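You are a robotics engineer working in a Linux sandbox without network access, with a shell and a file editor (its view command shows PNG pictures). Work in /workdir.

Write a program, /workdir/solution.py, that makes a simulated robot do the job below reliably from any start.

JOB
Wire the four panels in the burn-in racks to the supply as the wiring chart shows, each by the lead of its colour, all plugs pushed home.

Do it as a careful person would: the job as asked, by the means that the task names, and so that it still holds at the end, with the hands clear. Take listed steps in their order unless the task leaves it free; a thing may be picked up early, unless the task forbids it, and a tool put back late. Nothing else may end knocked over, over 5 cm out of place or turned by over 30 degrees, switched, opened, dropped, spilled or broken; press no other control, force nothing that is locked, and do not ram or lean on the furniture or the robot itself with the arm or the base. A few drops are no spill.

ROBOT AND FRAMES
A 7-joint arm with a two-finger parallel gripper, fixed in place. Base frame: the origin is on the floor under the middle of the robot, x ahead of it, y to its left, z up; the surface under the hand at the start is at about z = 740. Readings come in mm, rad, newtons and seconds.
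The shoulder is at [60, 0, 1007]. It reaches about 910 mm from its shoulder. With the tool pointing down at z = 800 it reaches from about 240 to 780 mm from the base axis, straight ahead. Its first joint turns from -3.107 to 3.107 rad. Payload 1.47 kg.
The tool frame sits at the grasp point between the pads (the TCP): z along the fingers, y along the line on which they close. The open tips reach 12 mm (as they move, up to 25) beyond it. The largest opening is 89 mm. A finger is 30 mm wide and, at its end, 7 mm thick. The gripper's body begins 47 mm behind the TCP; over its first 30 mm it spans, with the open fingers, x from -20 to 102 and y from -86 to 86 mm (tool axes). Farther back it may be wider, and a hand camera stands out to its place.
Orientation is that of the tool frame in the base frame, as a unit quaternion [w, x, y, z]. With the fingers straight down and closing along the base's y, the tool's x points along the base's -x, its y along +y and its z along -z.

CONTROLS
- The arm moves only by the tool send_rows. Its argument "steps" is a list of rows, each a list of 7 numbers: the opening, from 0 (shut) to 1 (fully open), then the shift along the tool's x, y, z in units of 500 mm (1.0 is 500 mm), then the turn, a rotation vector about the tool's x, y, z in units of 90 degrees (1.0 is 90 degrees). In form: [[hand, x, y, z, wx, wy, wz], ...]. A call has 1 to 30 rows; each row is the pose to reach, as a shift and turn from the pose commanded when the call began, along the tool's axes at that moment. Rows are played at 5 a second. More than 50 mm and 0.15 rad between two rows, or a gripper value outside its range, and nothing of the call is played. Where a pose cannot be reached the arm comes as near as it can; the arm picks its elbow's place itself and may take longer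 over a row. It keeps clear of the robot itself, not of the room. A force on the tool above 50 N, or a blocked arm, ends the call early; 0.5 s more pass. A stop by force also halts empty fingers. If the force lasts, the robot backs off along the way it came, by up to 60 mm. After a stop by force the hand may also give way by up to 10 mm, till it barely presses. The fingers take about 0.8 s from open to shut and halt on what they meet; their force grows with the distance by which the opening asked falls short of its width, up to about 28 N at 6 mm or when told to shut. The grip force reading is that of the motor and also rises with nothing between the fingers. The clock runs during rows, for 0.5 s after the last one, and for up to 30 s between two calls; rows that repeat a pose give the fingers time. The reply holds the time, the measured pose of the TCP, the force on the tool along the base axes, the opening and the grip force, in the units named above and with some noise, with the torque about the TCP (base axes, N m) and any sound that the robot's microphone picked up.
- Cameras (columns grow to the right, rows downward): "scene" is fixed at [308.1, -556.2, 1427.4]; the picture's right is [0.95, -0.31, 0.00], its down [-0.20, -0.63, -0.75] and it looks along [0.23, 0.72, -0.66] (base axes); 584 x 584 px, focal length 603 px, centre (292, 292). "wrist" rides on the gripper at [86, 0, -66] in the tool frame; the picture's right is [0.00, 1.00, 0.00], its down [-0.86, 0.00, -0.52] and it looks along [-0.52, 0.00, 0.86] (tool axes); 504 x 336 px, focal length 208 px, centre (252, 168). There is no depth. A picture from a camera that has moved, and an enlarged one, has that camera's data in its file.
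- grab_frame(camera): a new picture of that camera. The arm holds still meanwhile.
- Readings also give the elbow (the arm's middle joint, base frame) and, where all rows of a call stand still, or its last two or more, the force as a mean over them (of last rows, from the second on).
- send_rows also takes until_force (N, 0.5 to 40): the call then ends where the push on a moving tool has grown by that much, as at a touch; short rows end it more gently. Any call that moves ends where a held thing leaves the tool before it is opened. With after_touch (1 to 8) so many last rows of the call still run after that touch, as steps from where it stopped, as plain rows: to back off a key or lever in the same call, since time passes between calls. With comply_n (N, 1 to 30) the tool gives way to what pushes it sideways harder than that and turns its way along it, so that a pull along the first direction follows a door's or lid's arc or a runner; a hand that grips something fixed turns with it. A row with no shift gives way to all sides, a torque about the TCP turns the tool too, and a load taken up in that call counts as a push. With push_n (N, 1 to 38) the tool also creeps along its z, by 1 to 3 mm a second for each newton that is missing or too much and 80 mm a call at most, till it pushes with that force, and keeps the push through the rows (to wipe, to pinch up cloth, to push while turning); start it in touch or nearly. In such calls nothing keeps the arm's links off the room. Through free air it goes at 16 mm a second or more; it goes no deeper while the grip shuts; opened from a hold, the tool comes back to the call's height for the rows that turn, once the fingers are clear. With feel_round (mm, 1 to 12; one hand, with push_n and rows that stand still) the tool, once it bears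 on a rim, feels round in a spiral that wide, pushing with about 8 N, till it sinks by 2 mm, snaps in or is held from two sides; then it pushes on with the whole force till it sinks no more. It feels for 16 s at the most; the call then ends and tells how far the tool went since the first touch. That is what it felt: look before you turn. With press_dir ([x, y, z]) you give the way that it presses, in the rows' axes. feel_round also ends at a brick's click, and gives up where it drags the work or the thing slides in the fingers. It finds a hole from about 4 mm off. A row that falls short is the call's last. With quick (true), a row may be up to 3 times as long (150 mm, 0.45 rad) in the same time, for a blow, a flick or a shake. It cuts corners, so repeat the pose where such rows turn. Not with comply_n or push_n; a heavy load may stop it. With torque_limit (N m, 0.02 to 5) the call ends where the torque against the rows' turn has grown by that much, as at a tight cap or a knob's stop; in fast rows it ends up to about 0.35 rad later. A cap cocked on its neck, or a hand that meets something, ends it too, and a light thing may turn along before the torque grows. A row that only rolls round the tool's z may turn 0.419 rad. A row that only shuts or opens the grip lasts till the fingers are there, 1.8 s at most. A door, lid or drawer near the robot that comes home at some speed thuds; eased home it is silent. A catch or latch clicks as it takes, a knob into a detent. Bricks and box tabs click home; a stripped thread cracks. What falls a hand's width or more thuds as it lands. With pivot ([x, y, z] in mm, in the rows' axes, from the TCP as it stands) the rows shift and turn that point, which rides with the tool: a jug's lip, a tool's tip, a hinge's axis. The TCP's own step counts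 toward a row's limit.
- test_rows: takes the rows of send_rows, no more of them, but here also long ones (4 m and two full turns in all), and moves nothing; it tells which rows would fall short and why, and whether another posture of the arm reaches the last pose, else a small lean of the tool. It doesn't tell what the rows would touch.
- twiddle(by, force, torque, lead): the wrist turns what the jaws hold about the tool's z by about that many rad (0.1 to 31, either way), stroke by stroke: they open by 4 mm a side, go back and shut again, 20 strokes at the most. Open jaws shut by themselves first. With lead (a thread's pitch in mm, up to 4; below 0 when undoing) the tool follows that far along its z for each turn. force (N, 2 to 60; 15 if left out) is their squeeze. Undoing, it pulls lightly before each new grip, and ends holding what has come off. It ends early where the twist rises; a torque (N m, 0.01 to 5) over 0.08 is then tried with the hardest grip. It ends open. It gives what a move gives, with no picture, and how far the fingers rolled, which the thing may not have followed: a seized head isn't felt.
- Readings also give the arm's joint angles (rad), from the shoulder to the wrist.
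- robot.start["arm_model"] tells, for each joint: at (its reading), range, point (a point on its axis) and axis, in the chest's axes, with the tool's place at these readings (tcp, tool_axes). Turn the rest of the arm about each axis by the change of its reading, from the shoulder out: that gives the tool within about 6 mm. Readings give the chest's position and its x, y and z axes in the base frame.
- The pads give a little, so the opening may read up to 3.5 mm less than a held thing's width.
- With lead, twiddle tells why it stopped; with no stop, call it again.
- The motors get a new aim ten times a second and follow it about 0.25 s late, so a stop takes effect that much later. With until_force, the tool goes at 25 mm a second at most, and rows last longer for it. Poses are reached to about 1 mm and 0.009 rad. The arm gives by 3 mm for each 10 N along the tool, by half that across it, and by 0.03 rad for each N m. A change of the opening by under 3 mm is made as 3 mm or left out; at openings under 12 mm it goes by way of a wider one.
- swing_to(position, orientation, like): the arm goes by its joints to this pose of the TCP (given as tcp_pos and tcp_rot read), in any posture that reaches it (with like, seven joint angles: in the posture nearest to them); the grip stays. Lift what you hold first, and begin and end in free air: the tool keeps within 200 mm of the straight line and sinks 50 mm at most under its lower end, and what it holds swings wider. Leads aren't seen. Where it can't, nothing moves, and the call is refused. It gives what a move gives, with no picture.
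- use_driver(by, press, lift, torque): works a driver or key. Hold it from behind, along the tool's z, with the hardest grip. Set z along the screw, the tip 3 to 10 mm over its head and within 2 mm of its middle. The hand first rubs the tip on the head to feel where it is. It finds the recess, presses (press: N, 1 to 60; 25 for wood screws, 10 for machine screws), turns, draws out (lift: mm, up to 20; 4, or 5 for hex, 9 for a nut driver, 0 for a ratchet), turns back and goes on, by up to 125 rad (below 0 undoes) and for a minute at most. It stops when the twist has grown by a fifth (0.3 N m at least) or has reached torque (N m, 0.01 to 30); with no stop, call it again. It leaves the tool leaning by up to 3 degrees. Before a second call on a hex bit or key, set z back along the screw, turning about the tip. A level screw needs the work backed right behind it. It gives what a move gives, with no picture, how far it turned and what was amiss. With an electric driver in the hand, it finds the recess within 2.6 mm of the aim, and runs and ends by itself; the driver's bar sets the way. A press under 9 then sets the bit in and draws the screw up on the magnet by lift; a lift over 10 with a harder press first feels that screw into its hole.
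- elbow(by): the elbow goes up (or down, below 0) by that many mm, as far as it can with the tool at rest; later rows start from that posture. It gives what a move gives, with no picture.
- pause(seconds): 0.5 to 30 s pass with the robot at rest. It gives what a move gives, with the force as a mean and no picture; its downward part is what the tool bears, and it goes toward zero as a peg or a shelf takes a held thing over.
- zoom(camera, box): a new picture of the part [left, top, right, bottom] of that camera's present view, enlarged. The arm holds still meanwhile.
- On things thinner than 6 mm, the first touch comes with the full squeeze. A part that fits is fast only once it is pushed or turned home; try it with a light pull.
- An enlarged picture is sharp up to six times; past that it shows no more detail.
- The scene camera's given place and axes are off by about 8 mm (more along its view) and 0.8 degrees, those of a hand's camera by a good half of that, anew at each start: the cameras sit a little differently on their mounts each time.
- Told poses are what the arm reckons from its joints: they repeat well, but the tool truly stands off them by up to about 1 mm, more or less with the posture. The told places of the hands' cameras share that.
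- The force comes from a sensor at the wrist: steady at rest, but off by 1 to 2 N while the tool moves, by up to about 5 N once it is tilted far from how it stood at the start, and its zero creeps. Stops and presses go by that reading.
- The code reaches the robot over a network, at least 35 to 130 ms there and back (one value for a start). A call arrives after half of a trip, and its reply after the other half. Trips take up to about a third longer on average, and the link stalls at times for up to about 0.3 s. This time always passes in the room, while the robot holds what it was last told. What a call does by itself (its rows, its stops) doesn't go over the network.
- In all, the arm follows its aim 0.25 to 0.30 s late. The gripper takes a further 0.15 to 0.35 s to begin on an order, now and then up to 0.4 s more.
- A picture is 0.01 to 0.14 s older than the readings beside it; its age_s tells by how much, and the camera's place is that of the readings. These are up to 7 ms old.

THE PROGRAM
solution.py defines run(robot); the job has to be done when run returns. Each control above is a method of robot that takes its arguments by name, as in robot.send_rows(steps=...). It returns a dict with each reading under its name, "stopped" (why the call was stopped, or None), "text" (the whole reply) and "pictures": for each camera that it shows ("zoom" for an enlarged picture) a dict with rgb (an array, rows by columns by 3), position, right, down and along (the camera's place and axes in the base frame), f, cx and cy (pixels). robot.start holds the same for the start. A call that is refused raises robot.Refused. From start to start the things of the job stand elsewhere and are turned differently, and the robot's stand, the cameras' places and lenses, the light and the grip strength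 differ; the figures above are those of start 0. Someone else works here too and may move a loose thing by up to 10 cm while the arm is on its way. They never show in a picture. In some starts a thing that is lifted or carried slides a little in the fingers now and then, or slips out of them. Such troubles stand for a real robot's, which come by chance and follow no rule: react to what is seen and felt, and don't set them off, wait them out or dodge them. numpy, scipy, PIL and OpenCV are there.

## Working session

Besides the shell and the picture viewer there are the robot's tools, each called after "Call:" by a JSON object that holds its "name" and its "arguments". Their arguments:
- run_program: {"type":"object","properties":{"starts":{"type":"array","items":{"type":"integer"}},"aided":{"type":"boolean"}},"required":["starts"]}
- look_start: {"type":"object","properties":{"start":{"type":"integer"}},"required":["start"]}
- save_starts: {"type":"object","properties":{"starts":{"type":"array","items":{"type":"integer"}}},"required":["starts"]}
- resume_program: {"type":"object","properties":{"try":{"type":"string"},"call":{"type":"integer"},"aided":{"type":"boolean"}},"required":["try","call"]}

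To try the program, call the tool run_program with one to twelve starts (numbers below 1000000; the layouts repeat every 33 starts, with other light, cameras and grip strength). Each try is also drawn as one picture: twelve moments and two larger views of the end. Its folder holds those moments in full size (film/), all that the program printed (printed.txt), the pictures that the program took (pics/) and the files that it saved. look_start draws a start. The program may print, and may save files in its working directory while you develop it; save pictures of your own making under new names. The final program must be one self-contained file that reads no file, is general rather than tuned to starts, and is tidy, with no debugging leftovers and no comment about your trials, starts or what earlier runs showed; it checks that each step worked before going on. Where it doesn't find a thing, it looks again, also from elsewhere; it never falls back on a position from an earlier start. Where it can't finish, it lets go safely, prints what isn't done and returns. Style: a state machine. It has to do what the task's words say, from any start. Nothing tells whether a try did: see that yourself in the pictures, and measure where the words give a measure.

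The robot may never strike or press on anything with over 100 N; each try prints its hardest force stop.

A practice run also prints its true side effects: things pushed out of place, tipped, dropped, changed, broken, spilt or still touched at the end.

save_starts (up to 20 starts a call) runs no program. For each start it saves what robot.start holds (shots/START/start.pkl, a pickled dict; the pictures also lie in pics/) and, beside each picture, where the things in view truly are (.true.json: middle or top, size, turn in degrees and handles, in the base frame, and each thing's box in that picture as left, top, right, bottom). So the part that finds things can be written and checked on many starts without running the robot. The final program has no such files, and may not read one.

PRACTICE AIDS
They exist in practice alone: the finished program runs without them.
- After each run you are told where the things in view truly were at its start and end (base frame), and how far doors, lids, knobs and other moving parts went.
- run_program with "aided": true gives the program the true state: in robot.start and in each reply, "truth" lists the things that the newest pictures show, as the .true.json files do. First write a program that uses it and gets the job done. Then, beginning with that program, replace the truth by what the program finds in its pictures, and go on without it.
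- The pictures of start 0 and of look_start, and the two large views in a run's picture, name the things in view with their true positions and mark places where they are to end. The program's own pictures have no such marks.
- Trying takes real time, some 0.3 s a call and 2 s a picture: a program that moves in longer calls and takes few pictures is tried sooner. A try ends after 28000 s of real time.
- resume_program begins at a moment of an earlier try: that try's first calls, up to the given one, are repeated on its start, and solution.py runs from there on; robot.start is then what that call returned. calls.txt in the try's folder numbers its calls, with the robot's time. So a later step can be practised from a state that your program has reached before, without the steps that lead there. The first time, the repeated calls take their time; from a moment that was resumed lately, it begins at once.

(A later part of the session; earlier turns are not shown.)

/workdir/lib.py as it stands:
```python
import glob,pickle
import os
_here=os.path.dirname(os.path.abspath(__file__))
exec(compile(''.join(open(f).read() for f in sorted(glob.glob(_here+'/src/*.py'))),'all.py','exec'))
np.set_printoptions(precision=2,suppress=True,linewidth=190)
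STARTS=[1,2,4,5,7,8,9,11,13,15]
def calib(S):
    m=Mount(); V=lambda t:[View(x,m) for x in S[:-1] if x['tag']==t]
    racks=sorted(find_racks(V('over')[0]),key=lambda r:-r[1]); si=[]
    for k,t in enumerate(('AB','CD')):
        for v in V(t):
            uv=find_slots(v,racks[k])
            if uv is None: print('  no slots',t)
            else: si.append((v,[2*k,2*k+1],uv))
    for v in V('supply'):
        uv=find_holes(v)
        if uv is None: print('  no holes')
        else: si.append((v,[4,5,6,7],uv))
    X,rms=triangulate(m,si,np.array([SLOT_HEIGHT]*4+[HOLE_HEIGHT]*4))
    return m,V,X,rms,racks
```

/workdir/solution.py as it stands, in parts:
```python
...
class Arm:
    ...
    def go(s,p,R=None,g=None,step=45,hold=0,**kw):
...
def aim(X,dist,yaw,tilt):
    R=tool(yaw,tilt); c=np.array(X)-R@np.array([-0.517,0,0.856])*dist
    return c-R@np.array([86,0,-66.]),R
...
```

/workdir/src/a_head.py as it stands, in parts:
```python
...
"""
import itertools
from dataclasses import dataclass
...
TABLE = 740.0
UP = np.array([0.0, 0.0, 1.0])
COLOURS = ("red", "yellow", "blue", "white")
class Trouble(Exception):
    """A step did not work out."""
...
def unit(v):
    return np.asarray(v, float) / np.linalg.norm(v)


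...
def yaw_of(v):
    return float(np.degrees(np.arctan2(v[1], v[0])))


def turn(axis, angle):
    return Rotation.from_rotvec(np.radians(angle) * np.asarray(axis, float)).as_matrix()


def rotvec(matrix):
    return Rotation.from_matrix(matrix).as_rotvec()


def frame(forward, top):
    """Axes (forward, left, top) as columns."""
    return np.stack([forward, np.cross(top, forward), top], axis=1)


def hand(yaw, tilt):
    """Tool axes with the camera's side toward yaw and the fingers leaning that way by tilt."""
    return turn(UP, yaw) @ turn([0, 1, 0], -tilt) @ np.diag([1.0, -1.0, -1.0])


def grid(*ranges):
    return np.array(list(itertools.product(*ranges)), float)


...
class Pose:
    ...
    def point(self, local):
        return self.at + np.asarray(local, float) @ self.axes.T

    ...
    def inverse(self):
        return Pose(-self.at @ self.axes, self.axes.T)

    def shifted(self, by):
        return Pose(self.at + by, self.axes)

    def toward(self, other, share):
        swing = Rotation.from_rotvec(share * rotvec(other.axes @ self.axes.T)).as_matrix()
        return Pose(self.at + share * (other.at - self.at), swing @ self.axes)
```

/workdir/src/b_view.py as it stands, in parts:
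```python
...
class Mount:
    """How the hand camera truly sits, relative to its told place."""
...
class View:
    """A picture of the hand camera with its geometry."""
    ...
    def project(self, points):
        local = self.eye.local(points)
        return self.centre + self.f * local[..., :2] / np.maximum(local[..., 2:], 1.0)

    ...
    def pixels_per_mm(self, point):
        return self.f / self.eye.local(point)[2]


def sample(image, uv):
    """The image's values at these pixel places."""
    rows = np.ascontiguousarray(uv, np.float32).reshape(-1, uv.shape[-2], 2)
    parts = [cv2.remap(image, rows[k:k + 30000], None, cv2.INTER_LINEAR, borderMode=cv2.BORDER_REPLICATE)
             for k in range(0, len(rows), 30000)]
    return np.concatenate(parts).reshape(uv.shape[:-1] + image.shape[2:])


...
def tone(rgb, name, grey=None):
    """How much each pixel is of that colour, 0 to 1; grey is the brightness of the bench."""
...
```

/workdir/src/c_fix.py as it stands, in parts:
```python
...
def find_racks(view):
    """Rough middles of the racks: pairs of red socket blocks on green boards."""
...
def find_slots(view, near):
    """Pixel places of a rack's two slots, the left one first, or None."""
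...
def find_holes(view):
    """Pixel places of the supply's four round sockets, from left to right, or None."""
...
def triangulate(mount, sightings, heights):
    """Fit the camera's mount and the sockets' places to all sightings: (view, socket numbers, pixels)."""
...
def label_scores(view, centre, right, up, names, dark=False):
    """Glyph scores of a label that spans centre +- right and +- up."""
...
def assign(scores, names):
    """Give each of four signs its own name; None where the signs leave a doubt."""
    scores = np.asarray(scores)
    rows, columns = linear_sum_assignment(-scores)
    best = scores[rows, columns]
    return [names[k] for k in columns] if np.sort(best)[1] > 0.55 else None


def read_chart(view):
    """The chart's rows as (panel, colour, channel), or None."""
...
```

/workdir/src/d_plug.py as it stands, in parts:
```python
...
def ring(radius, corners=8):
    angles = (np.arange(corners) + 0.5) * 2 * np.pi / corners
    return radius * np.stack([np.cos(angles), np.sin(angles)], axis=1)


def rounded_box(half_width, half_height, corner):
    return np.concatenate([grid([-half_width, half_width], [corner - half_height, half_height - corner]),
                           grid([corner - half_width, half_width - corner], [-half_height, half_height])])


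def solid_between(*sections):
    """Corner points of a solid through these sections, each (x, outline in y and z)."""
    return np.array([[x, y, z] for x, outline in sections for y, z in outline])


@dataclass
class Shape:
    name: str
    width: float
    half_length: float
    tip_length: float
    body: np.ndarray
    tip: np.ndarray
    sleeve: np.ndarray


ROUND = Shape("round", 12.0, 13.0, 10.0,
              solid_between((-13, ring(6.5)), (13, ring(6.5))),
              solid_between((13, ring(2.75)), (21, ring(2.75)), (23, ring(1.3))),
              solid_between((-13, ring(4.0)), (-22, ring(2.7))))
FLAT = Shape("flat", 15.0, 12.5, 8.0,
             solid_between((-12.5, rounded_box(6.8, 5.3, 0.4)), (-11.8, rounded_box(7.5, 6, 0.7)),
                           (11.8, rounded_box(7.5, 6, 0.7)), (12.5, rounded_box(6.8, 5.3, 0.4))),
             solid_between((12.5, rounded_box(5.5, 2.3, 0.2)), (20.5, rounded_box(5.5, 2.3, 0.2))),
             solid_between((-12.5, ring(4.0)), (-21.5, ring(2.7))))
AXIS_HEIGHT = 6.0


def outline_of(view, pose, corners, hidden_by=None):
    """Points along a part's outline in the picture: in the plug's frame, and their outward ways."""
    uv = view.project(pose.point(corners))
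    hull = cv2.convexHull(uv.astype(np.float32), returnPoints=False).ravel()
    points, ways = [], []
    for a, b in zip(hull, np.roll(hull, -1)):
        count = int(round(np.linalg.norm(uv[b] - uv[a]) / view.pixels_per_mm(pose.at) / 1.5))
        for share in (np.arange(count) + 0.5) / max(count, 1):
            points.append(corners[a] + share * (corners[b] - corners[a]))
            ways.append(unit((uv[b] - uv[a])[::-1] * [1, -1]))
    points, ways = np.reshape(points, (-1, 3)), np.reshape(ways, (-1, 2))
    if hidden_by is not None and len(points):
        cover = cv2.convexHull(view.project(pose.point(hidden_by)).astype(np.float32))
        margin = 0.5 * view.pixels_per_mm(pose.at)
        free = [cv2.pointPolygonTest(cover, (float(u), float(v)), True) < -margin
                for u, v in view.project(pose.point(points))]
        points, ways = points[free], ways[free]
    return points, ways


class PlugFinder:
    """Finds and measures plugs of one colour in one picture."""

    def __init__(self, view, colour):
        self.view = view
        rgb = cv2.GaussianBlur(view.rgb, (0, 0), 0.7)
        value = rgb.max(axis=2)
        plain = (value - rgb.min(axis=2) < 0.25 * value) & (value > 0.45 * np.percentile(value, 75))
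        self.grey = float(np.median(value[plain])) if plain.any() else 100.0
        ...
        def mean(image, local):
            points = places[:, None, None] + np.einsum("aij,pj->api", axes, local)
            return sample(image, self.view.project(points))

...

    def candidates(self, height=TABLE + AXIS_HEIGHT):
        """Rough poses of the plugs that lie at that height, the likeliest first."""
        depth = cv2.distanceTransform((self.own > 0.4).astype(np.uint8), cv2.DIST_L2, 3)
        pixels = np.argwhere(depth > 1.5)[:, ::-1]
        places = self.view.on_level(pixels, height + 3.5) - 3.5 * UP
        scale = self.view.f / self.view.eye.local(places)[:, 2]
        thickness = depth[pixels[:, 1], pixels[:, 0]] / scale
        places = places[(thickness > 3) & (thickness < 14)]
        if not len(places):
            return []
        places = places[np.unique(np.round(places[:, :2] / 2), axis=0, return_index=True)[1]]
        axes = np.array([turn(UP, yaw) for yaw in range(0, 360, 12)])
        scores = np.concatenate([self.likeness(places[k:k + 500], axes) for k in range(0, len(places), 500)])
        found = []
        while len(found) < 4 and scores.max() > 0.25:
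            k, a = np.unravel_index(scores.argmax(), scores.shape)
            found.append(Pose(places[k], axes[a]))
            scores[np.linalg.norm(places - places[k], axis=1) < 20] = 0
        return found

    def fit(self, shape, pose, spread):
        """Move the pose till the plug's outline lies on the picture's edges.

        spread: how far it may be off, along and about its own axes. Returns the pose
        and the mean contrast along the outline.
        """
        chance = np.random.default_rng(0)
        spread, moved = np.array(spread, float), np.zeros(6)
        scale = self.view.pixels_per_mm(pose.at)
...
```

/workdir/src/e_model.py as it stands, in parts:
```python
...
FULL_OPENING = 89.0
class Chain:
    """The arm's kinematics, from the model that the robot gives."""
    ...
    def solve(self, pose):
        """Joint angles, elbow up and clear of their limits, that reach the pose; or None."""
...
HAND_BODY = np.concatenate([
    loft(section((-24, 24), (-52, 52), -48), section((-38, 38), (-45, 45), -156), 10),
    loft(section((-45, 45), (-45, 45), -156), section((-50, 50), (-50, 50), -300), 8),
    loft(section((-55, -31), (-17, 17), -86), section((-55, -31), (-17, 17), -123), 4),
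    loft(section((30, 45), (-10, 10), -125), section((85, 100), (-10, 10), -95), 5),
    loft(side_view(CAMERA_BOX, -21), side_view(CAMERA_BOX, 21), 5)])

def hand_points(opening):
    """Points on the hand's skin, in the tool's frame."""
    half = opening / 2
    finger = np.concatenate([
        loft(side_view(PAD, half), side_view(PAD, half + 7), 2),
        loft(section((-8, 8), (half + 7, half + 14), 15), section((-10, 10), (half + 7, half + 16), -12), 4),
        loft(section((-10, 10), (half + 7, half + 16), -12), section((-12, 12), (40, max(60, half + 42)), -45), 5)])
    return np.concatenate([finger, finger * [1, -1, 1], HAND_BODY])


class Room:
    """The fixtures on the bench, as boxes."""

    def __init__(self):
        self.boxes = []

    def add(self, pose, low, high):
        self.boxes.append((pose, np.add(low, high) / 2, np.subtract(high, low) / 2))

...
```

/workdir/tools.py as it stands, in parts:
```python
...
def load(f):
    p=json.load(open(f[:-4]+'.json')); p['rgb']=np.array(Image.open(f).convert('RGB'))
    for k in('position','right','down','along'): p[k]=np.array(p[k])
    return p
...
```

View /workdir/v/a.png

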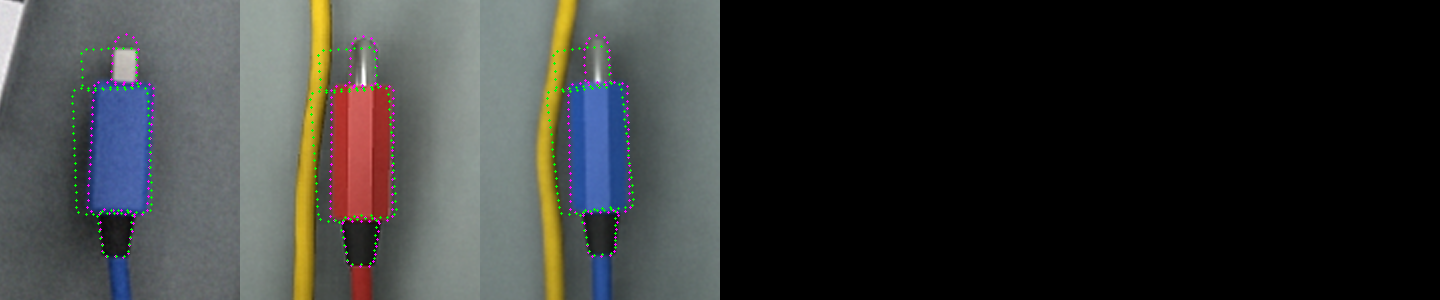

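```bash
cd /workdir; python - <<'E'
s=open('src/d_plug.py').read()
s=s[:s.index("    def fit(self, shape, pose, spread):")]
s+='''    def contrast(self, outline, places, axes, gap):
        """How well an outline lies on the picture's edges and round the colour, for many poses."""
        points, ways, inner = outline
        scale = self.view.pixels_per_mm(places[0])
        uv = self.view.project(places[:, None] + points @ axes.transpose(0, 2, 1))
        step = ways * max(gap * scale, 1.0)
        edges = np.linalg.norm(sample(self.root, uv - step) - sample(self.root, uv + step), axis=-1)
        filled = sample(self.own, uv[:, :inner] - ways[:inner] * 1.5 * scale).mean(axis=1)
        return (edges / (edges + 0.3)).mean(axis=1), filled


@dataclass
class Sighting:
    shape: Shape
    pose: Pose
    contrast: float
    filled: float

    @property
    def sure(self):
        return self.contrast > 0.27 and self.filled > 0.6


def fit_plug(finders, shape, pose, spread):
    """Move the pose till the plug's outline lies on the pictures' edges.

    spread: how far it may be off, along and about its own axes.
    """
    chance = np.random.default_rng(0)
    spread = np.array(spread, float) + 1e-3
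    moved, scatter, best = np.zeros(6), np.eye(6), pose
    for gap in (1.8, 1.5, 1.2, 1.0, 0.8, 0.6, 0.5, 0.4, 0.3, 0.3, 0.3, 0.3):
        tries = moved + chance.normal(size=(400, 6)) @ scatter.T
        tries[0] = moved
        places = pose.point(tries[:, :3] * spread[:3])
        axes = pose.axes @ Rotation.from_rotvec(np.radians(tries[:, 3:] * spread[3:])).as_matrix()
        contrast, filled = np.mean([finder.contrast(shape.outline(finder.view, best), places, axes, gap)
                                    for finder in finders], axis=0)
        elite = tries[np.argsort(-(contrast + 0.15 * filled - 0.002 * (tries ** 2).sum(axis=1)))[:24]]
        scatter = np.linalg.cholesky((elite - moved).T @ (elite - moved) / len(elite) + 1e-6 * np.eye(6))
        moved = elite.mean(axis=0)
        best = pose @ Pose(moved[:3] * spread[:3], Rotation.from_rotvec(np.radians(moved[3:] * spread[3:])).as_matrix())
    return Sighting(shape, best, float(contrast[0]), float(filled[0]))


def identify(finders, pose, spread):
    """The best fitting shape for a plug that lies about there."""
    return max((fit_plug(finders, shape, pose.shifted((shape.half_height - AXIS_HEIGHT) * UP), spread)
                for shape in (ROUND, FLAT, FLAT_ON_EDGE)), key=lambda sighting: sighting.contrast)
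'''
a=s.index("@dataclass\nclass Shape:"); b=s.index("def outline_of"); c=s.index("class PlugFinder")
outline=s[b:c]
shape='''@dataclass(eq=False)
class Shape:
    kind: str
    width: float
    half_height: float
    half_length: float
    tip_length: float
    body: np.ndarray
    tip: np.ndarray
    sleeve: np.ndarray

    def outline(self, view, pose):
        """The outline's points and outward ways, and how many of them, the first, belong to the body."""
        parts = [outline_of(view, pose, self.body), outline_of(view, pose, self.tip, self.body),
                 outline_of(view, pose, self.sleeve, self.body)]
        return *(np.concatenate(column) for column in zip(*parts)), len(parts[0][0])


def flat_shape(half_width, half_height, blade):
    end, side = rounded_box(half_width - 0.7, half_height - 0.7, 0.4), rounded_box(half_width, half_height, 0.7)
    return Shape("flat", 2 * half_width, half_height, 12.5, 8.0,
                 solid_between((-12.5, end), (-11.8, side), (11.8, side), (12.5, end)),
                 solid_between((12.5, rounded_box(*blade, 0.2)), (20.5, rounded_box(*blade, 0.2))),
                 solid_between((-12.5, ring(4.0)), (-21.5, ring(2.7))))


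AXIS_HEIGHT = 6.0
FLAT = flat_shape(7.5, 6.0, (5.5, 2.3))
FLAT_ON_EDGE = flat_shape(6.0, 7.5, (2.3, 5.5))
ROUND = Shape("round", 12.0, 6.0, 13.0, 10.0,
              solid_between((-13, ring(6.5)), (13, ring(6.5))),
              solid_between((13, ring(2.75)), (21, ring(2.75)), (23, ring(1.3))),
              solid_between((-13, ring(4.0)), (-22, ring(2.7))))


'''
s=s[:a]+outline+shape+s[c:]
s=s.replace('''    def candidates(self, height=TABLE + AXIS_HEIGHT):
        """Rough poses of the plugs that lie at that height, the likeliest first."""''','''    def candidates(self, allowed, height=TABLE + AXIS_HEIGHT):
        """Rough poses of the plugs that lie at that height in allowed places, the likeliest first."""''')
s=s.replace("places = places[(thickness > 3) & (thickness < 14)]","places = places[(thickness > 3) & (thickness < 14) & allowed(places)]")
open('src/d_plug.py','w').write(s)

s=open('src/e_model.py').read()
a=s.index("class Room:")
s=s[:a]+'''@dataclass
class Box:
    pose: Pose
    low: tuple
    high: tuple

    def distance(self, points):
        """From each point to the box; below 0 inside it."""
        local = self.pose.local(points)
        beyond = np.maximum(self.low - local, local - self.high)
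        return np.linalg.norm(np.maximum(beyond, 0), axis=-1) + np.minimum(beyond.max(axis=-1), 0)


class Room:
    """The fixtures on the bench and the plugs in them, as boxes."""

    def __init__(self):
        self.fixtures, self.plates, self.plugs = [], [], {}

    def add_rack(self, base):
        self.plates.append(Box(base, (-110, -100, 0), (250, 72, 4)))
        self.fixtures += [Box(base, (-88, -86, 0), (230, 58, 29)), Box(base, (-53, -100, 0), (-38, 72, 37))]
        self.fixtures += [Box(base, (-9, y - 9, 0), (9, y + 9, SLOT_HEIGHT)) for y in (-SLOT_PITCH / 2, SLOT_PITCH / 2)]

    def add_supply(self, base):
        """The supply, and the chart on its stand behind it."""
        self.fixtures += [Box(base, (0, -103, 0), (110, 103, 86)), Box(base, (130, -175, 0), (400, 175, 330))]

    def distance(self, points, plates=False):
        boxes = self.fixtures + list(self.plugs.values()) + (self.plates if plates else [])
        return np.min([box.distance(points) for box in boxes] + [np.full(np.shape(points)[:-1], 1000.0)], axis=0)

    def clearance(self, pose, opening):
        """How far the hand stays from the boxes, and its body from the bench."""
        return min(self.distance(pose.point(hand_points(opening))).min(), pose.point(HAND_BODY)[:, 2].min() - TABLE)

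    def headroom(self, pose, points):
        """How far these points of the tool stay from the boxes and from the leads on the bench."""
        return min(self.distance(pose.point(points)).min(), pose.point(points)[:, 2].min() - TABLE - 15)
'''
s=s.replace("def hand_points(opening):","@functools.lru_cache\ndef hand_points(opening):")
open('src/e_model.py','w').write(s)
s=open('src/a_head.py').read()
s=s.replace("import itertools","import functools\nimport itertools")
open('src/a_head.py','w').write(s)
E
cat > src/f_arm.py <<'E'
# ---------------------------------------------------------------- moving and looking

WRIST = np.array([0.0, 0.0, -250.0])


def camera_on(point, distance, yaw, tilt):
    """The tool's pose that has the hand camera look at the point from that far."""
    axes = hand(yaw, tilt)
    return Pose(point - axes @ CAMERA_ON_HAND.point([0, 0, distance]), axes)


def line(start, goal, step):
    angle = np.linalg.norm(rotvec(goal.axes @ start.axes.T))
    count = int(max(1, np.ceil(np.linalg.norm(goal.at - start.at) / step), np.ceil(angle / 0.12)))
    return [start.toward(goal, k / count) for k in range(1, count + 1)]


def sweep(start, goal, roll):
    """Poses that take the wrist straight to its goal, while the tool rolls about as far as given (rad)."""
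    across = np.cross(start.axes[:, 2], goal.axes[:, 2])
    angle = np.arctan2(np.linalg.norm(across), start.axes[:, 2] @ goal.axes[:, 2])
    lean = across / max(np.linalg.norm(across), 1e-9) * angle
    twist = rotvec((Rotation.from_rotvec(lean).as_matrix() @ start.axes).T @ goal.axes)[2]
    twist += 2 * np.pi * round((roll - twist) / (2 * np.pi))
    first, last = start.point(WRIST), goal.point(WRIST)
    count = int(np.ceil(max((np.linalg.norm(last - first) + 250 * angle) / 42, np.hypot(angle, twist) / 0.12, 1)))
    poses = []
    for share in np.arange(1, count + 1) / count:
        axes = Rotation.from_rotvec(share * lean).as_matrix() @ start.axes @ turn(UP, np.degrees(share * twist))
        poses.append(Pose(first + share * (last - first) - axes @ WRIST, axes))
    return poses


class Arm:
    """Moves the hand clear of the room, and takes its pictures."""

    def __init__(self, robot):
        self.robot, self.chain, self.room, self.mount = robot, Chain(robot.start), Room(), Mount()
        self.note(robot.start)
        self.aim, self.opening = self.pose, FULL_OPENING

    def note(self, reply):
        self.pose = Pose(np.array(reply["tcp_pos"], float), Rotation.from_quat(np.roll(reply["tcp_rot"], -1)).as_matrix())
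        self.joints, self.width = np.array(reply["joint angles"]), reply["gripper_width"]
        return reply

    def play(self, poses, **options):
        """One call through these poses; `aim` follows the pose that the robot was last told."""
        rows = [[self.opening / FULL_OPENING, *self.aim.local(pose.at) / 500,
                 *rotvec(self.aim.axes.T @ pose.axes) / (np.pi / 2)] for pose in poses]
        reply = self.note(self.robot.send_rows(steps=np.array(rows).tolist(), **options))
        self.aim = self.pose if reply["stopped"] or "push_n" in options else poses[-1]
        return reply

    def follow(self, poses):
        for first in range(0, len(poses), 20):
            stopped = self.play(poses[first:first + 20])["stopped"]
            if stopped:
                raise Trouble(f"a move ended early: {stopped}")

    def move(self, goal, step=20):
        """Go straight to a pose in free air."""
        for _ in range(3):
            self.follow(line(self.aim, goal, step))
            if np.linalg.norm(self.pose.at - goal.at) < 2 and np.linalg.norm(rotvec(self.pose.axes.T @ goal.axes)) < 0.025:
                return
            self.aim = self.pose
        raise Trouble("the hand does not get to its goal")

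    def touch(self, goal, force=4):
        """Go slowly toward the goal; tells whether something was met on the way."""
        start = self.aim
        met = self.play(line(start, goal, 3), until_force=force)["stopped"]
        if met:
            way = unit(goal.at - start.at)
            self.aim = Pose(start.at + way * ((self.pose.at - start.at) @ way), goal.axes)
        return bool(met)

    def grip(self, opening):
        self.opening = opening
        self.play([self.aim] * 3)

    def route(self, goal, load):
        """Poses that lead to the goal over whatever is in between, or None."""
        joints = self.chain.solve(goal)
        if joints is None:
            return None
        points = np.concatenate([hand_points(self.opening)[::2], hand_points(round(self.width))[1::2], load])
        least = min(12, self.room.headroom(self.aim, points) - 2, self.room.headroom(goal, points) - 2)
        top = max(self.aim.at[2], goal.at[2])
        for level in [0] + [top + rise for rise in range(0, 200, 25)]:
            start, end = (pose.shifted(max(level - pose.at[2], 0) * UP) for pose in (self.aim, goal))
            poses = line(self.aim, start, 30) + sweep(start, end, joints[6] - self.joints[6]) + line(end, goal, 30)
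            if all(self.room.headroom(pose, points) >= least for pose in poses):
                return poses
        return None

    def travel(self, goal, load=np.zeros((0, 3))):
        poses = self.route(goal, load)
        if poses is None:
            raise Trouble("there is no free way")
        self.follow(poses)
        if np.linalg.norm(self.pose.at - goal.at) > 2:
            self.aim = self.pose
            self.move(goal)

    def free(self, pose):
        """Whether the open hand can stand there."""
        return self.room.headroom(pose, hand_points(FULL_OPENING)) > 10 and self.chain.solve(pose) is not None

    def go_to_one_of(self, poses):
        pose = next((pose for pose in poses if self.free(pose)), None)
        if pose is None:
            raise Trouble("no place to look from can be reached")
        self.opening = FULL_OPENING
        self.travel(pose)

    def picture(self, point=None, zoom=1.0):
        """A picture of the hand camera, enlarged round the point."""
        if point is None:
            return View(self.robot.grab_frame(camera="wrist")["pictures"]["wrist"], self.mount)
        lens = self.robot.start["pictures"]["wrist"]
        whole = np.array(lens["rgb"].shape[1::-1])
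        size = np.round(whole / zoom)
        local = (self.pose @ CAMERA_ON_HAND @ self.mount.error).local(point)
        corner = np.round(np.clip(whole / 2 + lens["f"] * local[:2] / local[2] - size / 2, 0, whole - size))
        box = np.r_[corner, corner + size].astype(int).tolist()
        return View(self.robot.zoom(camera="wrist", box=box)["pictures"]["zoom"], self.mount)

    def look(self, point, distance, yaw, tilt, zoom):
        self.go_to_one_of(camera_on(point, distance + more, yaw, tilt) for more in (0, 30, 60))
        return self.picture(point, zoom)
E
cat > src/g_plan.py <<'E'
# ---------------------------------------------------------------- planning a grip

APPROACH_OPENING = 12.0
TIP_GAP = 0.8
LEAD_THICKNESS = 4.0


@dataclass(eq=False)
class Task:
    """One plug and its socket; the socket's x points into it."""
    name: str
    colour: str
    kind: str
    socket: Pose
    after: "Task" = None
    seen: Pose = None
    done: bool = False
    failures: int = 0
    put_off: bool = False

    def seats(self, shape):
        """The poses of the plug when it is home."""
        rolls = {ROUND: [0], FLAT: [0, 180], FLAT_ON_EDGE: [90, 270]}[shape]
        return [self.socket @ Pose(np.array([-shape.half_length - SEAT_GAP, 0, 0]), turn([1, 0, 0], roll)) for roll in rolls]


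SEAT_GAP = 0.5


@dataclass
class Plan:
    """Where the tool takes the plug, and where the plug is to go."""
    grasp: Pose
    goal: Pose


def level(pose):
    return Pose(pose.at, turn(UP, yaw_of(pose.axes[:, 0])))


def grip_on(shape, tilt):
    """The tool's pose in the frame of a lying plug: fingertips just off the bench, and short of the socket."""
    sin, cos = np.sin(np.radians(tilt)), np.cos(np.radians(tilt))
    back = 8.0 if tilt == 0 else 21 * sin - 12 * cos + (4 + 9.8 * cos) / sin - 11.5
    return Pose(np.array([-back, 0, 12 * sin + 21 * cos + 4 + TIP_GAP - shape.half_height]), hand(0, tilt))


def fits(arm, pose, opening, room):
    return arm.room.clearance(pose, opening) > room and all(
        arm.chain.solve(pose.shifted(rise * UP)) is not None for rise in (0, 40))


def skewed(seat, shape, angle):
    """The seat, turned a little about its own axis so that the hand comes nearer to the robot."""
    return seat @ Pose(np.zeros(3), turn([1, 0, 0], -angle * np.sign(seat.axes[1, 2])))


def insertions(arm, task, shape):
    """The grips with which the hand can put the plug home, as (grip, seat), the best first."""
    tilts = (0,) if shape is ROUND else (55, 60, 50, 65, 45, 40, 35, 30)
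    for skew in (0, 1.5, 3):
        found = [(grip_on(shape, tilt), skewed(seat, shape, skew)) for tilt in tilts for seat in task.seats(shape)]
        found = [(grip, seat) for grip, seat in found if fits(arm, seat @ grip, shape.width + APPROACH_OPENING, 1.0)]
        if found:
            return found
    return []


def plan_insertion(arm, task, shape, pose):
    for grip, seat in insertions(arm, task, shape):
        if fits(arm, level(pose) @ grip, shape.width + APPROACH_OPENING, 3.0):
            return Plan(level(pose) @ grip, seat)
    return None
E
cat > src/h_job.py <<'E'
# ---------------------------------------------------------------- the job

MOST_FAILURES = 8
LOOK_DOWN = 31


class Wiring:
    """A state machine: each state is a method that returns the next one."""

    def __init__(self, robot):
        self.robot, self.arm = robot, Arm(robot)
        self.tasks, self.task = [], None
        self.plug = self.plan = self.held = None
        self.surveys = self.inspections = 0

    def run(self):
        state = self.survey
        while state:
            try:
                state = state()
            except (Trouble, self.robot.Refused) as trouble:
                print(f"{state.__name__}: {trouble}")
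                state = self.recover if state != self.recover else self.finish

    # -- learning the station

    def survey(self):
        """Find the racks and the supply, read their labels and the chart, and list the tasks."""
        arm, nudge = self.arm, self.surveys
        self.surveys += 1
        arm.room = Room()
        arm.go_to_one_of([camera_on(np.array([560.0, 130.0 + 40 * (0, 1, -1)[nudge % 3], TABLE]), 480 + 15 * nudge, 0, 50)])
        racks = sorted(find_racks(arm.picture()), key=lambda rack: -rack[1])
        if len(racks) != 2:
            raise Trouble("the two racks are not in sight")
        supply = (racks[0] + racks[1]) / 2 + [-31, -9, 10]
        self.furnish([Pose(rack, np.eye(3)) for rack in racks], Pose(supply, np.eye(3)))
        chart = read_chart(arm.look(supply + [215, 0, 80], 420 + 20 * nudge, 0, 80, 1.5))
        sightings = []
        for numbers, place, far, yaw, tilt in (
                ([4, 5, 6, 7], supply, 250, 0, 72), ([0, 1], racks[0], 250, 90, 45), ([0, 1], racks[0], 240, -90, -12),
                ([4, 5, 6, 7], supply, 240, -140, -12), ([2, 3], racks[1], 250, -90, 45), ([2, 3], racks[1], 240, 90, -12),
                ([4, 5, 6, 7], supply, 240, 140, -12)):
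            view = arm.look(place, far + 10 * nudge, yaw, tilt + 4 * nudge, 2)
            uv = find_holes(view) if place is supply else find_slots(view, place)
            if uv is not None:
                sightings.append((view, numbers, uv))
        if chart is None or any(sum(numbers[0] == first for _, numbers, _ in sightings) < 2 for first in (0, 2, 4)):
            raise Trouble("the chart or some sockets could not be made out")
        places, miss = triangulate(arm.mount, sightings, np.repeat([SLOT_HEIGHT, HOLE_HEIGHT], 4))
        if miss > 0.6:
            raise Trouble("the pictures of the sockets disagree")
        self.list_tasks(chart, places, [view for view, _, _ in sightings])
        return self.choose

    def furnish(self, racks, supply):
        self.arm.room = Room()
        for rack in racks:
            self.arm.room.add_rack(rack.shifted((TABLE - rack.at[2]) * UP))
        self.arm.room.add_supply(supply.shifted((TABLE - supply.at[2]) * UP))
        self.supply = supply

    def list_tasks(self, chart, places, views):
        groups = [places[:2], places[2:4], places[4:]]
        *racks, supply = [Pose(group.mean(axis=0), turn(UP, yaw_of(group[0] - group[-1]) - 90)) for group in groups]
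        self.furnish(racks, supply)
        slots = [Pose(places[k], racks[k // 2].axes @ turn([0, 1, 0], 90) @ turn([1, 0, 0], 90)) for k in range(4)]
        holes = [Pose(place, supply.axes) for place in places[4:]]
        panels = assign([np.max([label_scores(view, place + rack.axes @ [-98, -15, -32], -18 * rack.axes[:, 1],
                                              14 * rack.axes[:, 0], "ABCD") for view in views], axis=0)
                         for place, rack in zip(places, np.repeat(racks, 2))], "ABCD")
        channels = assign([np.max([label_scores(view, hole.at + 28 * UP, -16 * hole.axes[:, 1], 14 * UP, "1234", True)
                                   for view in views], axis=0) for hole in holes], "1234")
        if not panels or not channels:
            raise Trouble("the labels could not be read")
        print("chart:", ", ".join(" ".join(row) for row in chart))
        rounds = [Task(f"{colour} lead to channel {channel}", colour, "round", holes[channels.index(channel)])
                  for _, colour, channel in chart]
        flats = {panels.index(panel): Task(f"{colour} lead to panel {panel}", colour, "flat", slots[panels.index(panel)])
                 for panel, colour, _ in chart}
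        flats[1].after, flats[2].after = flats[0], flats[3]
        self.tasks = rounds + [flats[k] for k in (0, 1, 3, 2)]

    # -- finding a plug

    def choose(self):
        """The supply's ends first; in each rack the outer panel first, as the hand leans over the inner one."""
        waiting = [task for task in self.tasks if not task.done and task.failures < MOST_FAILURES]
        if not waiting:
            return self.inspect
        waiting = [task for task in waiting if task.kind == waiting[0].kind and task.after not in waiting]
        self.task = min(waiting, key=lambda task: task.put_off)
        return self.locate if self.task.seen else self.search

    def on_bench(self, places):
        return self.arm.room.distance(places - 4 * UP, plates=True) > 1

    def search(self):
        """Look over the bench from above, noting every plug that is still to be wired."""
        arm, middle = self.arm, self.supply.at[1]
        spots = [(370, side) for side in (0, 220, -220)] + [(x, side) for x in (480, 230) for side in (-300, -100, 100, 300)]
        for x, side in spots:
            arm.go_to_one_of(camera_on(np.array([x, middle + side, TABLE]), far, 0, LOOK_DOWN) for far in (400, 350))
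            view = arm.picture(np.array([x + 130, middle + side, TABLE]), 1.68)
            for colour in {task.colour for task in self.tasks if not task.done and not task.seen}:
                self.note_plugs(view, colour)
            if self.task.seen:
                return self.locate
        raise Trouble(f"the plug for the {self.task.name} is nowhere in sight")

    def note_plugs(self, view, colour):
        tasks = [task for task in self.tasks if task.colour == colour and not task.done]
        for pose in PlugFinder(view, colour).candidates(self.on_bench):
            if any(task.seen and np.linalg.norm(task.seen.at - pose.at) < 15 for task in tasks):
                continue
            finder = PlugFinder(self.arm.picture(pose.at, 5), colour)
            plug = identify([finder], pose, [3, 2.5, 0, 0, 0, 8])
            for task in tasks:
                if plug.sure and task.kind == plug.shape.kind and not task.seen:
                    task.seen = plug.pose

    def locate(self):
        """Measure the plug from straight above and from the side, and plan the grip."""
        arm, task = self.arm, self.task
        rough, task.seen = task.seen, None
        yaw = yaw_of(rough.axes[:, 0])
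        arm.go_to_one_of(camera_on(rough.at, far, yaw + more, LOOK_DOWN) for more in (0, 90, -90, 180) for far in (190, 230))
        above = PlugFinder(arm.picture(rough.at, 2.5), task.colour)
        poses = sorted(above.candidates(self.on_bench), key=lambda pose: np.linalg.norm(pose.at - rough.at))
        if not poses:
            raise Trouble("the plug is no longer where it was seen")
        arm.go_to_one_of(arm.aim.shifted(side * poses[0].axes[:, 1] + rise * UP) for rise in (0, 40) for side in (90, -90))
        aside = PlugFinder(arm.picture(poses[0].at, 4), task.colour)
        self.plug = plug = identify([above, aside], poses[0], [2.5, 2, 1.5, 6, 4, 7])
        if not plug.sure or plug.shape.kind != task.kind:
            raise Trouble("what lies there is not the plug")
        task.seen = plug.pose
        self.plan = plan_insertion(arm, task, plug.shape, plug.pose)
        if self.plan is None:
            raise Trouble("no grip")
        self.crowded = crowding(above, plug)
        return self.grasp

    # -- wiring it

    def grasp(self):
        arm, plug = self.arm, self.plug
        grasp = self.plan.grasp
        floor = TABLE + plug.shape.half_height + (LEAD_THICKNESS if self.crowded else 0)
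        grasp = grasp.shifted(max(floor - plug.pose.at[2], 0) * UP)
        arm.opening = plug.shape.width + APPROACH_OPENING
        arm.travel(grasp.shifted(40 * UP))
        arm.move(grasp.shifted(14 * UP))
        again = fit_plug([PlugFinder(arm.picture(plug.pose.at, 3), self.task.colour)], plug.shape, plug.pose, [2, 2, 0, 0, 0, 4])
        if not again.sure or np.linalg.norm(again.pose.at - plug.pose.at) > 2.5:
            raise Trouble("the plug has moved")
        if arm.touch(grasp):
            if arm.pose.at[2] > grasp.at[2] + 5.5:
                raise Trouble("something is under the fingers")
            arm.move(arm.aim.shifted(TIP_GAP * UP))
        arm.grip(0)
        if abs(arm.width - plug.shape.width) > 1.5:
            raise Trouble(f"the fingers closed to {arm.width} mm")
        self.held = between_pads(arm.pose.inverse() @ plug.pose)
        arm.move(arm.aim.shifted(40 * UP), 10)
        self.check_held()
        return self.carry

    def check_held(self):
        """Measure how the plug sits between the fingers."""
        arm, shape = self.arm, self.plug.shape
        expected = arm.pose @ self.held
        plug = fit_plug([PlugFinder(arm.picture(expected.at, 4), self.task.colour)], shape, expected, [3, 0.5, 3, 0, 6, 1])
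        if not plug.sure:
            raise Trouble("the plug is not seen in the fingers")

    def tool_for(self, plug_pose):
        return plug_pose @ self.held.inverse()

    def carry(self):
        seat, shape = self.plan.goal, self.plug.shape
        ready = seat.shifted(-(55 if shape is ROUND else 35) * seat.axes[:, 0])
        self.arm.travel(self.tool_for(ready), self.held.point(np.concatenate([shape.tip, shape.body])))
        self.check_held()
        return self.insert

    def insert(self):
        arm, seat, shape = self.arm, self.plan.goal, self.plug.shape
        home, way = self.tool_for(seat), seat.axes[:, 0]
        arm.move(home.shifted(-(shape.tip_length + 6) * way), 10)
        arm.touch(home.shifted(3 * way), 3)
        tip = self.held.point([shape.half_length + shape.tip_length, 0, 0])
        reply = arm.play([arm.aim] * 3, push_n=20, feel_round=4, press_dir=(arm.aim.axes.T @ way).tolist(), pivot=tip.tolist())
        short = (home.at - arm.pose.at) @ way
        if short > 2.5 and reply.get("heard") != "snap":
            arm.move(home.shifted(-35 * way), 5)
            raise Trouble(f"the plug stayed {short:.1f} mm short")
        return self.release

    def release(self):
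        arm, task = self.arm, self.task
        arm.grip(self.plug.shape.width + APPROACH_OPENING)
        self.held = None
        task.done = True
        for other in self.tasks:
            other.put_off = False
        arm.aim = arm.pose
        arm.move(arm.aim.shifted(-50 * arm.aim.axes[:, 2]), 10)
        arm.room.plugs[task] = Box(task.socket, (-45, -8, -8), (0, 8, 8))
        return self.choose

    def inspect(self):
        return self.finish

    def recover(self):
        arm = self.arm
        if not self.tasks:
            return self.survey if self.surveys < 5 else self.finish
        self.task.failures += 1
        self.task.put_off = True
        arm.aim = arm.pose
        if self.held is not None and arm.width > 6:
            arm.travel(self.plan.grasp.shifted(40 * UP))
            arm.touch(self.plan.grasp.shifted(2 * UP))
        self.held = None
        arm.grip(28)
        arm.move(arm.aim.shifted(40 * UP), 10)
        return self.choose

    def finish(self):
        for task in self.tasks:
            if not task.done:
                print("not done:", task.name)
        return None


def between_pads(pose):
    """A plug's pose in the tool's frame, once the pads have lined it up."""
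    forward = unit(pose.axes[:, 0] * [1, 0, 1])
    across = np.array([0, np.sign(pose.axes[1, 1]), 0])
    return Pose(pose.at * [1, 0, 1], frame(forward, np.cross(forward, across)))


def crowding(finder, plug):
    view = finder.view
    stuff = np.max([tone(view.rgb, colour, finder.grey) for colour in COLOURS], axis=0)
    half = plug.shape.width / 2
    sides = np.concatenate([np.arange(half + 1.5, half + 14), -np.arange(half + 1.5, half + 14)])
    zone = level(plug.pose).point(grid(np.arange(-24, 12), sides, [-3]))
    return (sample(stuff, view.project(zone)) > 0.5).sum() > 8


def run(robot):
    Wiring(robot).run()
E
cat > dbg.py <<'E'

# ======== development only
import pickle, time
np.set_printoptions(precision=1, suppress=True, linewidth=200)
LOG=[]; LINES=[]
_print=print
def log(*a):
    LINES.append(' '.join(str(x) for x in a))
def print(*a):
    log('!!',*a)
class Spy:
    def __init__(s,r): s.r=r; s.start=r.start; s.Refused=r.Refused; s.n=0; s.truth={}; s.tag=''; s.last=r.start; s.npic=0
    def __getattr__(s,name):
        f=getattr(s.r,name)
        def call(**k):
            s.n+=1; d=f(**k); s.last=d
            t=d.get('truth')
            if t: s.truth={x['name']:x for x in (t['things'] if isinstance(t,dict) else t)}
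            for c,p in (d.get('pictures') or {}).items():
                LOG.append(dict(p,n=s.n,tag=s.tag,tcp=d['tcp_pos'],rot=d['tcp_rot'],w=d['gripper_width'],truth=s.truth,held=W.held and (W.held.at,W.held.axes),task=W.task and W.task.name,mount=(W.arm.mount.error.at,W.arm.mount.error.axes)))
            if d.get('heard') or (d.get('stopped') and 'until_force' not in k): log('      #%d'%s.n,'heard',d.get('heard'),(d.get('stopped') or '')[:150],d['wrist_force'])
            return d
        return call
def pdiff(a,b):
    return '%s %s'%(a.local(b.at),np.degrees(rotvec(a.axes.T@b.axes)))
_fit=fit_plug
def fit_plug(finders,shape,pose,spread):
    r=_fit(finders,shape,pose,spread)
    if W.robot.tag not in('search',): log('      fit#%d'%W.robot.n,shape.kind,shape.width,'%.2f %.2f'%(r.contrast,r.filled),pdiff(pose,r.pose))
    LOG[-1].setdefault('fits',[]).append((shape.kind,shape.width,pose.at,pose.axes,r.pose.at,r.pose.axes,r.contrast,r.filled))
    return r
def wrap(name):
    f=getattr(Wiring,name)
    def g(s):
        s.robot.tag=name; n=s.robot.n
        if name not in('choose',): log('#%d %s %s'%(n,name,s.task.name if s.task and name in('locate','search') else ''))
        try: r=f(s)
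        finally:
            if name=='survey' and s.tasks: log('   mount',s.arm.mount.error.at,[t.socket.at for t in s.tasks[::4]])
            if name=='locate' and s.plug: 
                t=s.robot.truth.get('%s %s plug'%(s.task.kind,s.task.colour))
                log('   at',s.plug.pose.at,'yaw %.0f'%yaw_of(s.plug.pose.axes[:,0]),t and (t['centre'],t['yaw']),'tilt',s.plan and round(np.degrees(np.arccos(-s.plan.grasp.axes[2,2]))),'crowded',getattr(s,'crowded',None))
            if name=='grasp': log('   width',s.arm.width)
            if name=='insert' and s.held: log('   end',pdiff(s.plan.goal,s.arm.pose@s.held),'q',s.arm.joints)
        return r
    g.__name__=name; setattr(Wiring,name,g)
for _n in STATES: wrap(_n)
def run(robot):
    global W
    W=Wiring(Spy(robot)); t=time.process_time()
    try: W.run()
    except Exception:
        import traceback; log(traceback.format_exc()); _print('CRASH',traceback.format_exc()[-400:])
    finally:
        pickle.dump(LOG,open('log.pkl','wb')); open('log.txt','w').write('\n'.join(LINES)+'\n')
    _print('done',sum(t.done for t in W.tasks),'fails',[t.failures for t in W.tasks],'calls',W.robot.n,'clock',W.robot.last['clock'],'cpu %.0f'%(time.process_time()-t))
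E
cat > mk.sh <<'E'
#!/bin/bash
# ./mk.sh dev | final
cd /workdir
python - "$1" <<'P'
import glob,sys,re
s='\n\n\n'.join(open(f).read().strip('\n') for f in sorted(glob.glob('src/*.py')))+'\n'
if sys.argv[1]=='dev':
    body=s[s.index('class Wiring'):]
    names=sorted(set(re.findall(r'(?:return|if .* else|state =) self\.(\w+)\b(?![.(\[])',body))&set(re.findall(r'def (\w+)\(self\):',body)))
    s+='STATES=%r\n'%names+open('dbg.py').read()
open('solution.py','w').write(s); compile(s,'solution.py','exec')
P
E
chmod +x mk.sh; ./mk.sh dev; grep -n "^STATES" solution.py
python - <<'E'
from lib import *
import time
st=pickle.load(open('shots/0/start.pkl','rb'))
class R: start=st
A=Arm(R())
S=pickle.load(open(f'runs/010_start5/shots.pkl','rb')); m,V,X,rms,racks=calib(S)
W=Wiring(R()); W.arm.mount=m
W.list_tasks(read_chart(V('chart')[0]),X,V('supply')+V('AB')+V('CD'))
for t in W.tasks:
  for sh in ([ROUND] if t.kind=='round' else [FLAT,FLAT_ON_EDGE]):
    t0=time.time(); I=insertions(W.arm,t,sh)
    print(t.name,sh.width,[(round(np.degrees(np.arccos(-g.axes[2,2]))),round(yaw_of(s.axes[:,2]))) for g,s in I],'%.1fs'%(time.time()-t0))
E
```

```text
1082:STATES=['carry', 'choose', 'finish', 'grasp', 'insert', 'inspect', 'locate', 'recover', 'release', 'search', 'survey']
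chart: A yellow 3, B white 1, C red 4, D blue 2
yellow lead to channel 3 12.0 [(0, 0)] 0.0s
white lead to channel 1 12.0 [(0, 0)] 0.0s
red lead to channel 4 12.0 [(0, 0)] 0.0s
blue lead to channel 2 12.0 [(0, 0)] 0.0s
yellow lead to panel A 15.0 [(30, -92)] 0.6s
yellow lead to panel A 12.0 [(55, 180), (50, 180), (45, 180), (40, 180), (35, 180), (30, 180)] 0.2s
white lead to panel B 15.0 [(55, -90), (60, -90), (50, -90), (45, -90), (40, -90), (35, -90), (30, -90)] 0.2s
white lead to panel B 12.0 [(55, 180), (60, 180), (50, 180), (65, 180), (45, 180), (40, 180), (35, 180), (30, 180)] 0.1s
blue lead to panel D 15.0 [(55, 90), (60, 90), (50, 90), (65, 90), (45, 90), (40, 90), (35, 90), (30, 90)] 0.2s
blue lead to panel D 12.0 [(55, 180), (60, 180), (50, 180), (65, 180), (45, 180), (40, 180), (35, 180), (30, 180)] 0.1s
red lead to panel C 15.0 [(65, -90), (65, 90)] 0.1s
red lead to panel C 12.0 [(55, 180), (60, 180), (50, 180), (65, 180), (45, 180), (40, 180), (35, 180), (30, 180)] 0.2s
```

```bash
cd /workdir; python - <<'E'
s=open('src/g_plan.py').read()
s=s.replace('''    for skew in (0, 1.5, 3):
        found = [(grip_on(shape, tilt), skewed(seat, shape, skew)) for tilt in tilts for seat in task.seats(shape)]''','''    seats = sorted(task.seats(shape), key=lambda seat: seat.axes[:, 2] @ seat.at)
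    for skew in (0, 1.5, 3):
        found = [(grip_on(shape, tilt), skewed(seat, shape, skew)) for seat in seats for tilt in tilts]''')
open('src/g_plan.py','w').write(s)
E
./mk.sh dev
```

```text
(no output)
```

Call:
{"name": "run_program", "arguments": {"starts": [0,5], "aided": true}}

```text
start 0: the program crashed; ended at 7 s after 3 calls; force stops 0; side effects: none; picture: runs/011_start0/film.png
truly, at the start (base frame, mm): red test lead middle [572.0, 33.0, 742.0]; flat red plug middle [533.0, -225.0, 746.0], turned -122.0 degrees; round red plug middle [609.0, 292.0, 746.0], turned -7.0 degrees; yellow test lead middle [483.0, 270.0, 742.0]; flat yellow plug middle [524.0, 527.0, 746.0], turned -150.0 degrees; round yellow plug middle [442.0, 11.0, 746.0], turned -7.0 degrees; blue test lead middle [481.0, 99.0, 742.0]; flat blue plug middle [430.0, -157.0, 746.0], turned -135.0 degrees; round blue plug middle [532.0, 356.0, 746.0], turned -10.0 degrees; white test lead middle [595.0, 208.0, 743.0]; flat white plug middle [567.0, 464.0, 746.0], turned 15.0 degrees; round white plug middle [677.0, -38.0, 746.0], turned -160.0 degrees
truly, at the end (base frame, mm): red test lead middle [572.0, 33.0, 742.0]; flat red plug middle [533.0, -225.0, 746.0], turned -122.0 degrees; round red plug middle [609.0, 292.0, 746.0], turned -7.0 degrees; yellow test lead middle [483.0, 270.0, 742.0]; flat yellow plug middle [524.0, 527.0, 746.0], turned -150.0 degrees; round yellow plug middle [442.0, 11.0, 746.0], turned -7.0 degrees; blue test lead middle [481.0, 99.0, 742.0]; flat blue plug middle [430.0, -157.0, 746.0], turned -135.0 degrees; round blue plug middle [532.0, 356.0, 746.0], turned -10.0 degrees; white test lead middle [595.0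, 208.0, 743.0]; flat white plug middle [567.0, 464.0, 746.0], turned 15.0 degrees; round white plug middle [677.0, -38.0, 746.0], turned -160.0 degrees
CRASH 
                ~~~~~~~~~~~~~~~~~~~~~^^^^^^^^^^^^^^^^
  File "solution.py", line 1103, in call
    LOG.append(dict(p,n=s.n,tag=s.tag,tcp=d['tcp_pos'],rot=d['tcp_rot'],w=d['gripper_width'],truth=s.truth,held=W.held and (W.held.at,W.held.axes),task=W.task and W.task.name,mount=(W.arm.mount.error.at,W.arm.mount.error.axes)))
                                          ~^^^^^^^^^^^
KeyError: 'tcp_pos'

Traceback (most recent call last):
  File "solution.py", line 1139, in run
    _print('done',sum(t.done for t in W.tasks),'fails',[t.failures for t in W.tasks],'calls',W.robot.n,'clock',W.robot.last['clock'],'cpu %.0f'%(time.process_time()-t))
                                                                                                               ~~~~~~~~~~~~^^^^^^^^^
KeyError: 'clock'

start 5: the program crashed; ended at 7 s after 3 calls; force stops 0; side effects: none; picture: runs/011_start5/film.png
truly, at the start (base frame, mm): red test lead middle [560.0, 0.0, 742.0]; flat red plug middle [601.0, -254.0, 746.0], turned -89.0 degrees; round red plug middle [496.0, 252.0, 746.0], turned 11.0 degrees; yellow test lead middle [506.0, 132.0, 742.0]; flat yellow plug middle [467.0, 389.0, 746.0], turned -116.0 degrees; round yellow plug middle [551.0, -125.0, 746.0], turned 6.0 degrees; blue test lead middle [583.0, 19.0, 744.0]; flat blue plug middle [485.0, -215.0, 746.0], turned 151.0 degrees; round blue plug middle [625.0, 266.0, 746.0], turned 6.0 degrees; white test lead middle [584.0, 189.0, 742.0]; flat white plug middle [558.0, 448.0, 746.0], turned -96.0 degrees; round white plug middle [611.0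, -71.0, 746.0], turned 8.0 degrees; terminal block middle [563.0, -518.0, 764.0], turned -90.0 degrees; striped relay middle [615.0, -516.0, 764.0], turned -90.0 degrees; heat sink middle [667.0, -520.0, 775.0], turned -90.0 degrees; pink kitting pad middle [615.0, -568.0, 749.0], turned -90.0 degrees
truly, at the end (base frame, mm): red test lead middle [560.0, 0.0, 742.0]; flat red plug middle [601.0, -254.0, 746.0], turned -89.0 degrees; round red plug middle [496.0, 252.0, 746.0], turned 11.0 degrees; yellow test lead middle [506.0, 132.0, 742.0]; flat yellow plug middle [467.0, 389.0, 746.0], turned -116.0 degrees; round yellow plug middle [551.0, -125.0, 746.0], turned 6.0 degrees; blue test lead middle [583.0, 19.0, 744.0]; flat blue plug middle [485.0, -215.0, 746.0], turned 151.0 degrees; round blue plug middle [625.0, 266.0, 746.0], turned 6.0 degrees; white test lead middle [584.0, 189.0, 742.0]; flat white plug middle [558.0, 448.0, 746.0], turned -96.0 degrees; round white plug middle [611.0, -71.0, 746.0], turned 8.0 degrees
CRASH 
                ~~~~~~~~~~~~~~~~~~~~~^^^^^^^^^^^^^^^^
  File "solution.py", line 1103, in call
    LOG.append(dict(p,n=s.n,tag=s.tag,tcp=d['tcp_pos'],rot=d['tcp_rot'],w=d['gripper_width'],truth=s.truth,held=W.held and (W.held.at,W.held.axes),task=W.task and W.task.name,mount=(W.arm.mount.error.at,W.arm.mount.error.axes)))
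                                          ~^^^^^^^^^^^
KeyError: 'tcp_pos'

Traceback (most recent call last):
  File "solution.py", line 1139, in run
    _print('done',sum(t.done for t in W.tasks),'fails',[t.failures for t in W.tasks],'calls',W.robot.n,'clock',W.robot.last['clock'],'cpu %.0f'%(time.process_time()-t))
                                                                                                               ~~~~~~~~~~~~^^^^^^^^^
KeyError: 'clock'
```

```bash
cd /workdir; python - <<'E'
s=open('dbg.py').read()
s=s.replace("s.n+=1; d=f(**k); s.last=d","s.n+=1; d=f(**k)\n            if 'tcp_pos' in d: s.last=d")
s=s.replace("tcp=d['tcp_pos'],rot=d['tcp_rot'],w=d['gripper_width']","tcp=s.last['tcp_pos'],rot=s.last['tcp_rot'],w=s.last['gripper_width']")
s=s.replace("traceback.format_exc()[-400:]","traceback.format_exc()[-200:]")
open('dbg.py','w').write(s)
E
./mk.sh dev
```

```text
(no output)
```

Call:
{"name": "run_program", "arguments": {"starts": [5], "aided": true}}

```text
start 5: the program ran to its end; ended at 68 s after 42 calls; force stops 0; side effects: none; picture: runs/012_start5/film.png
truly, at the start (base frame, mm): red test lead middle [560.0, 0.0, 742.0]; flat red plug middle [601.0, -254.0, 746.0], turned -89.0 degrees; round red plug middle [496.0, 252.0, 746.0], turned 11.0 degrees; yellow test lead middle [506.0, 132.0, 742.0]; flat yellow plug middle [467.0, 389.0, 746.0], turned -116.0 degrees; round yellow plug middle [551.0, -125.0, 746.0], turned 6.0 degrees; blue test lead middle [583.0, 19.0, 744.0]; flat blue plug middle [485.0, -215.0, 746.0], turned 151.0 degrees; round blue plug middle [625.0, 266.0, 746.0], turned 6.0 degrees; white test lead middle [584.0, 189.0, 742.0]; flat white plug middle [558.0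, 448.0, 746.0], turned -96.0 degrees; round white plug middle [611.0, -71.0, 746.0], turned 8.0 degrees; terminal block middle [563.0, -518.0, 764.0], turned -90.0 degrees; striped relay middle [615.0, -516.0, 764.0], turned -90.0 degrees; heat sink middle [667.0, -520.0, 775.0], turned -90.0 degrees; pink kitting pad middle [615.0, -568.0, 749.0], turned -90.0 degrees
truly, at the end (base frame, mm): red test lead middle [560.0, 0.0, 742.0]; round red plug middle [496.0, 252.0, 746.0], turned 11.0 degrees; yellow test lead middle [506.0, 132.0, 742.0]; flat yellow plug middle [467.0, 389.0, 746.0], turned -116.0 degrees; round yellow plug middle [551.0, -125.0, 746.0], turned 6.0 degrees; blue test lead middle [583.0, 19.0, 744.0]; round blue plug middle [625.0, 266.0, 746.0], turned 6.0 degrees; white test lead middle [584.0, 189.0, 742.0]; flat white plug middle [558.0, 448.0, 746.0], turned -96.0 degrees; round white plug middle [611.0, -71.0, 746.0], turned 8.0 degrees; wiring chart middle [931.0, 125.0, 908.0], turned -88.0 degrees
done 0 fails [] calls 42 clock 68.1 cpu 1
```

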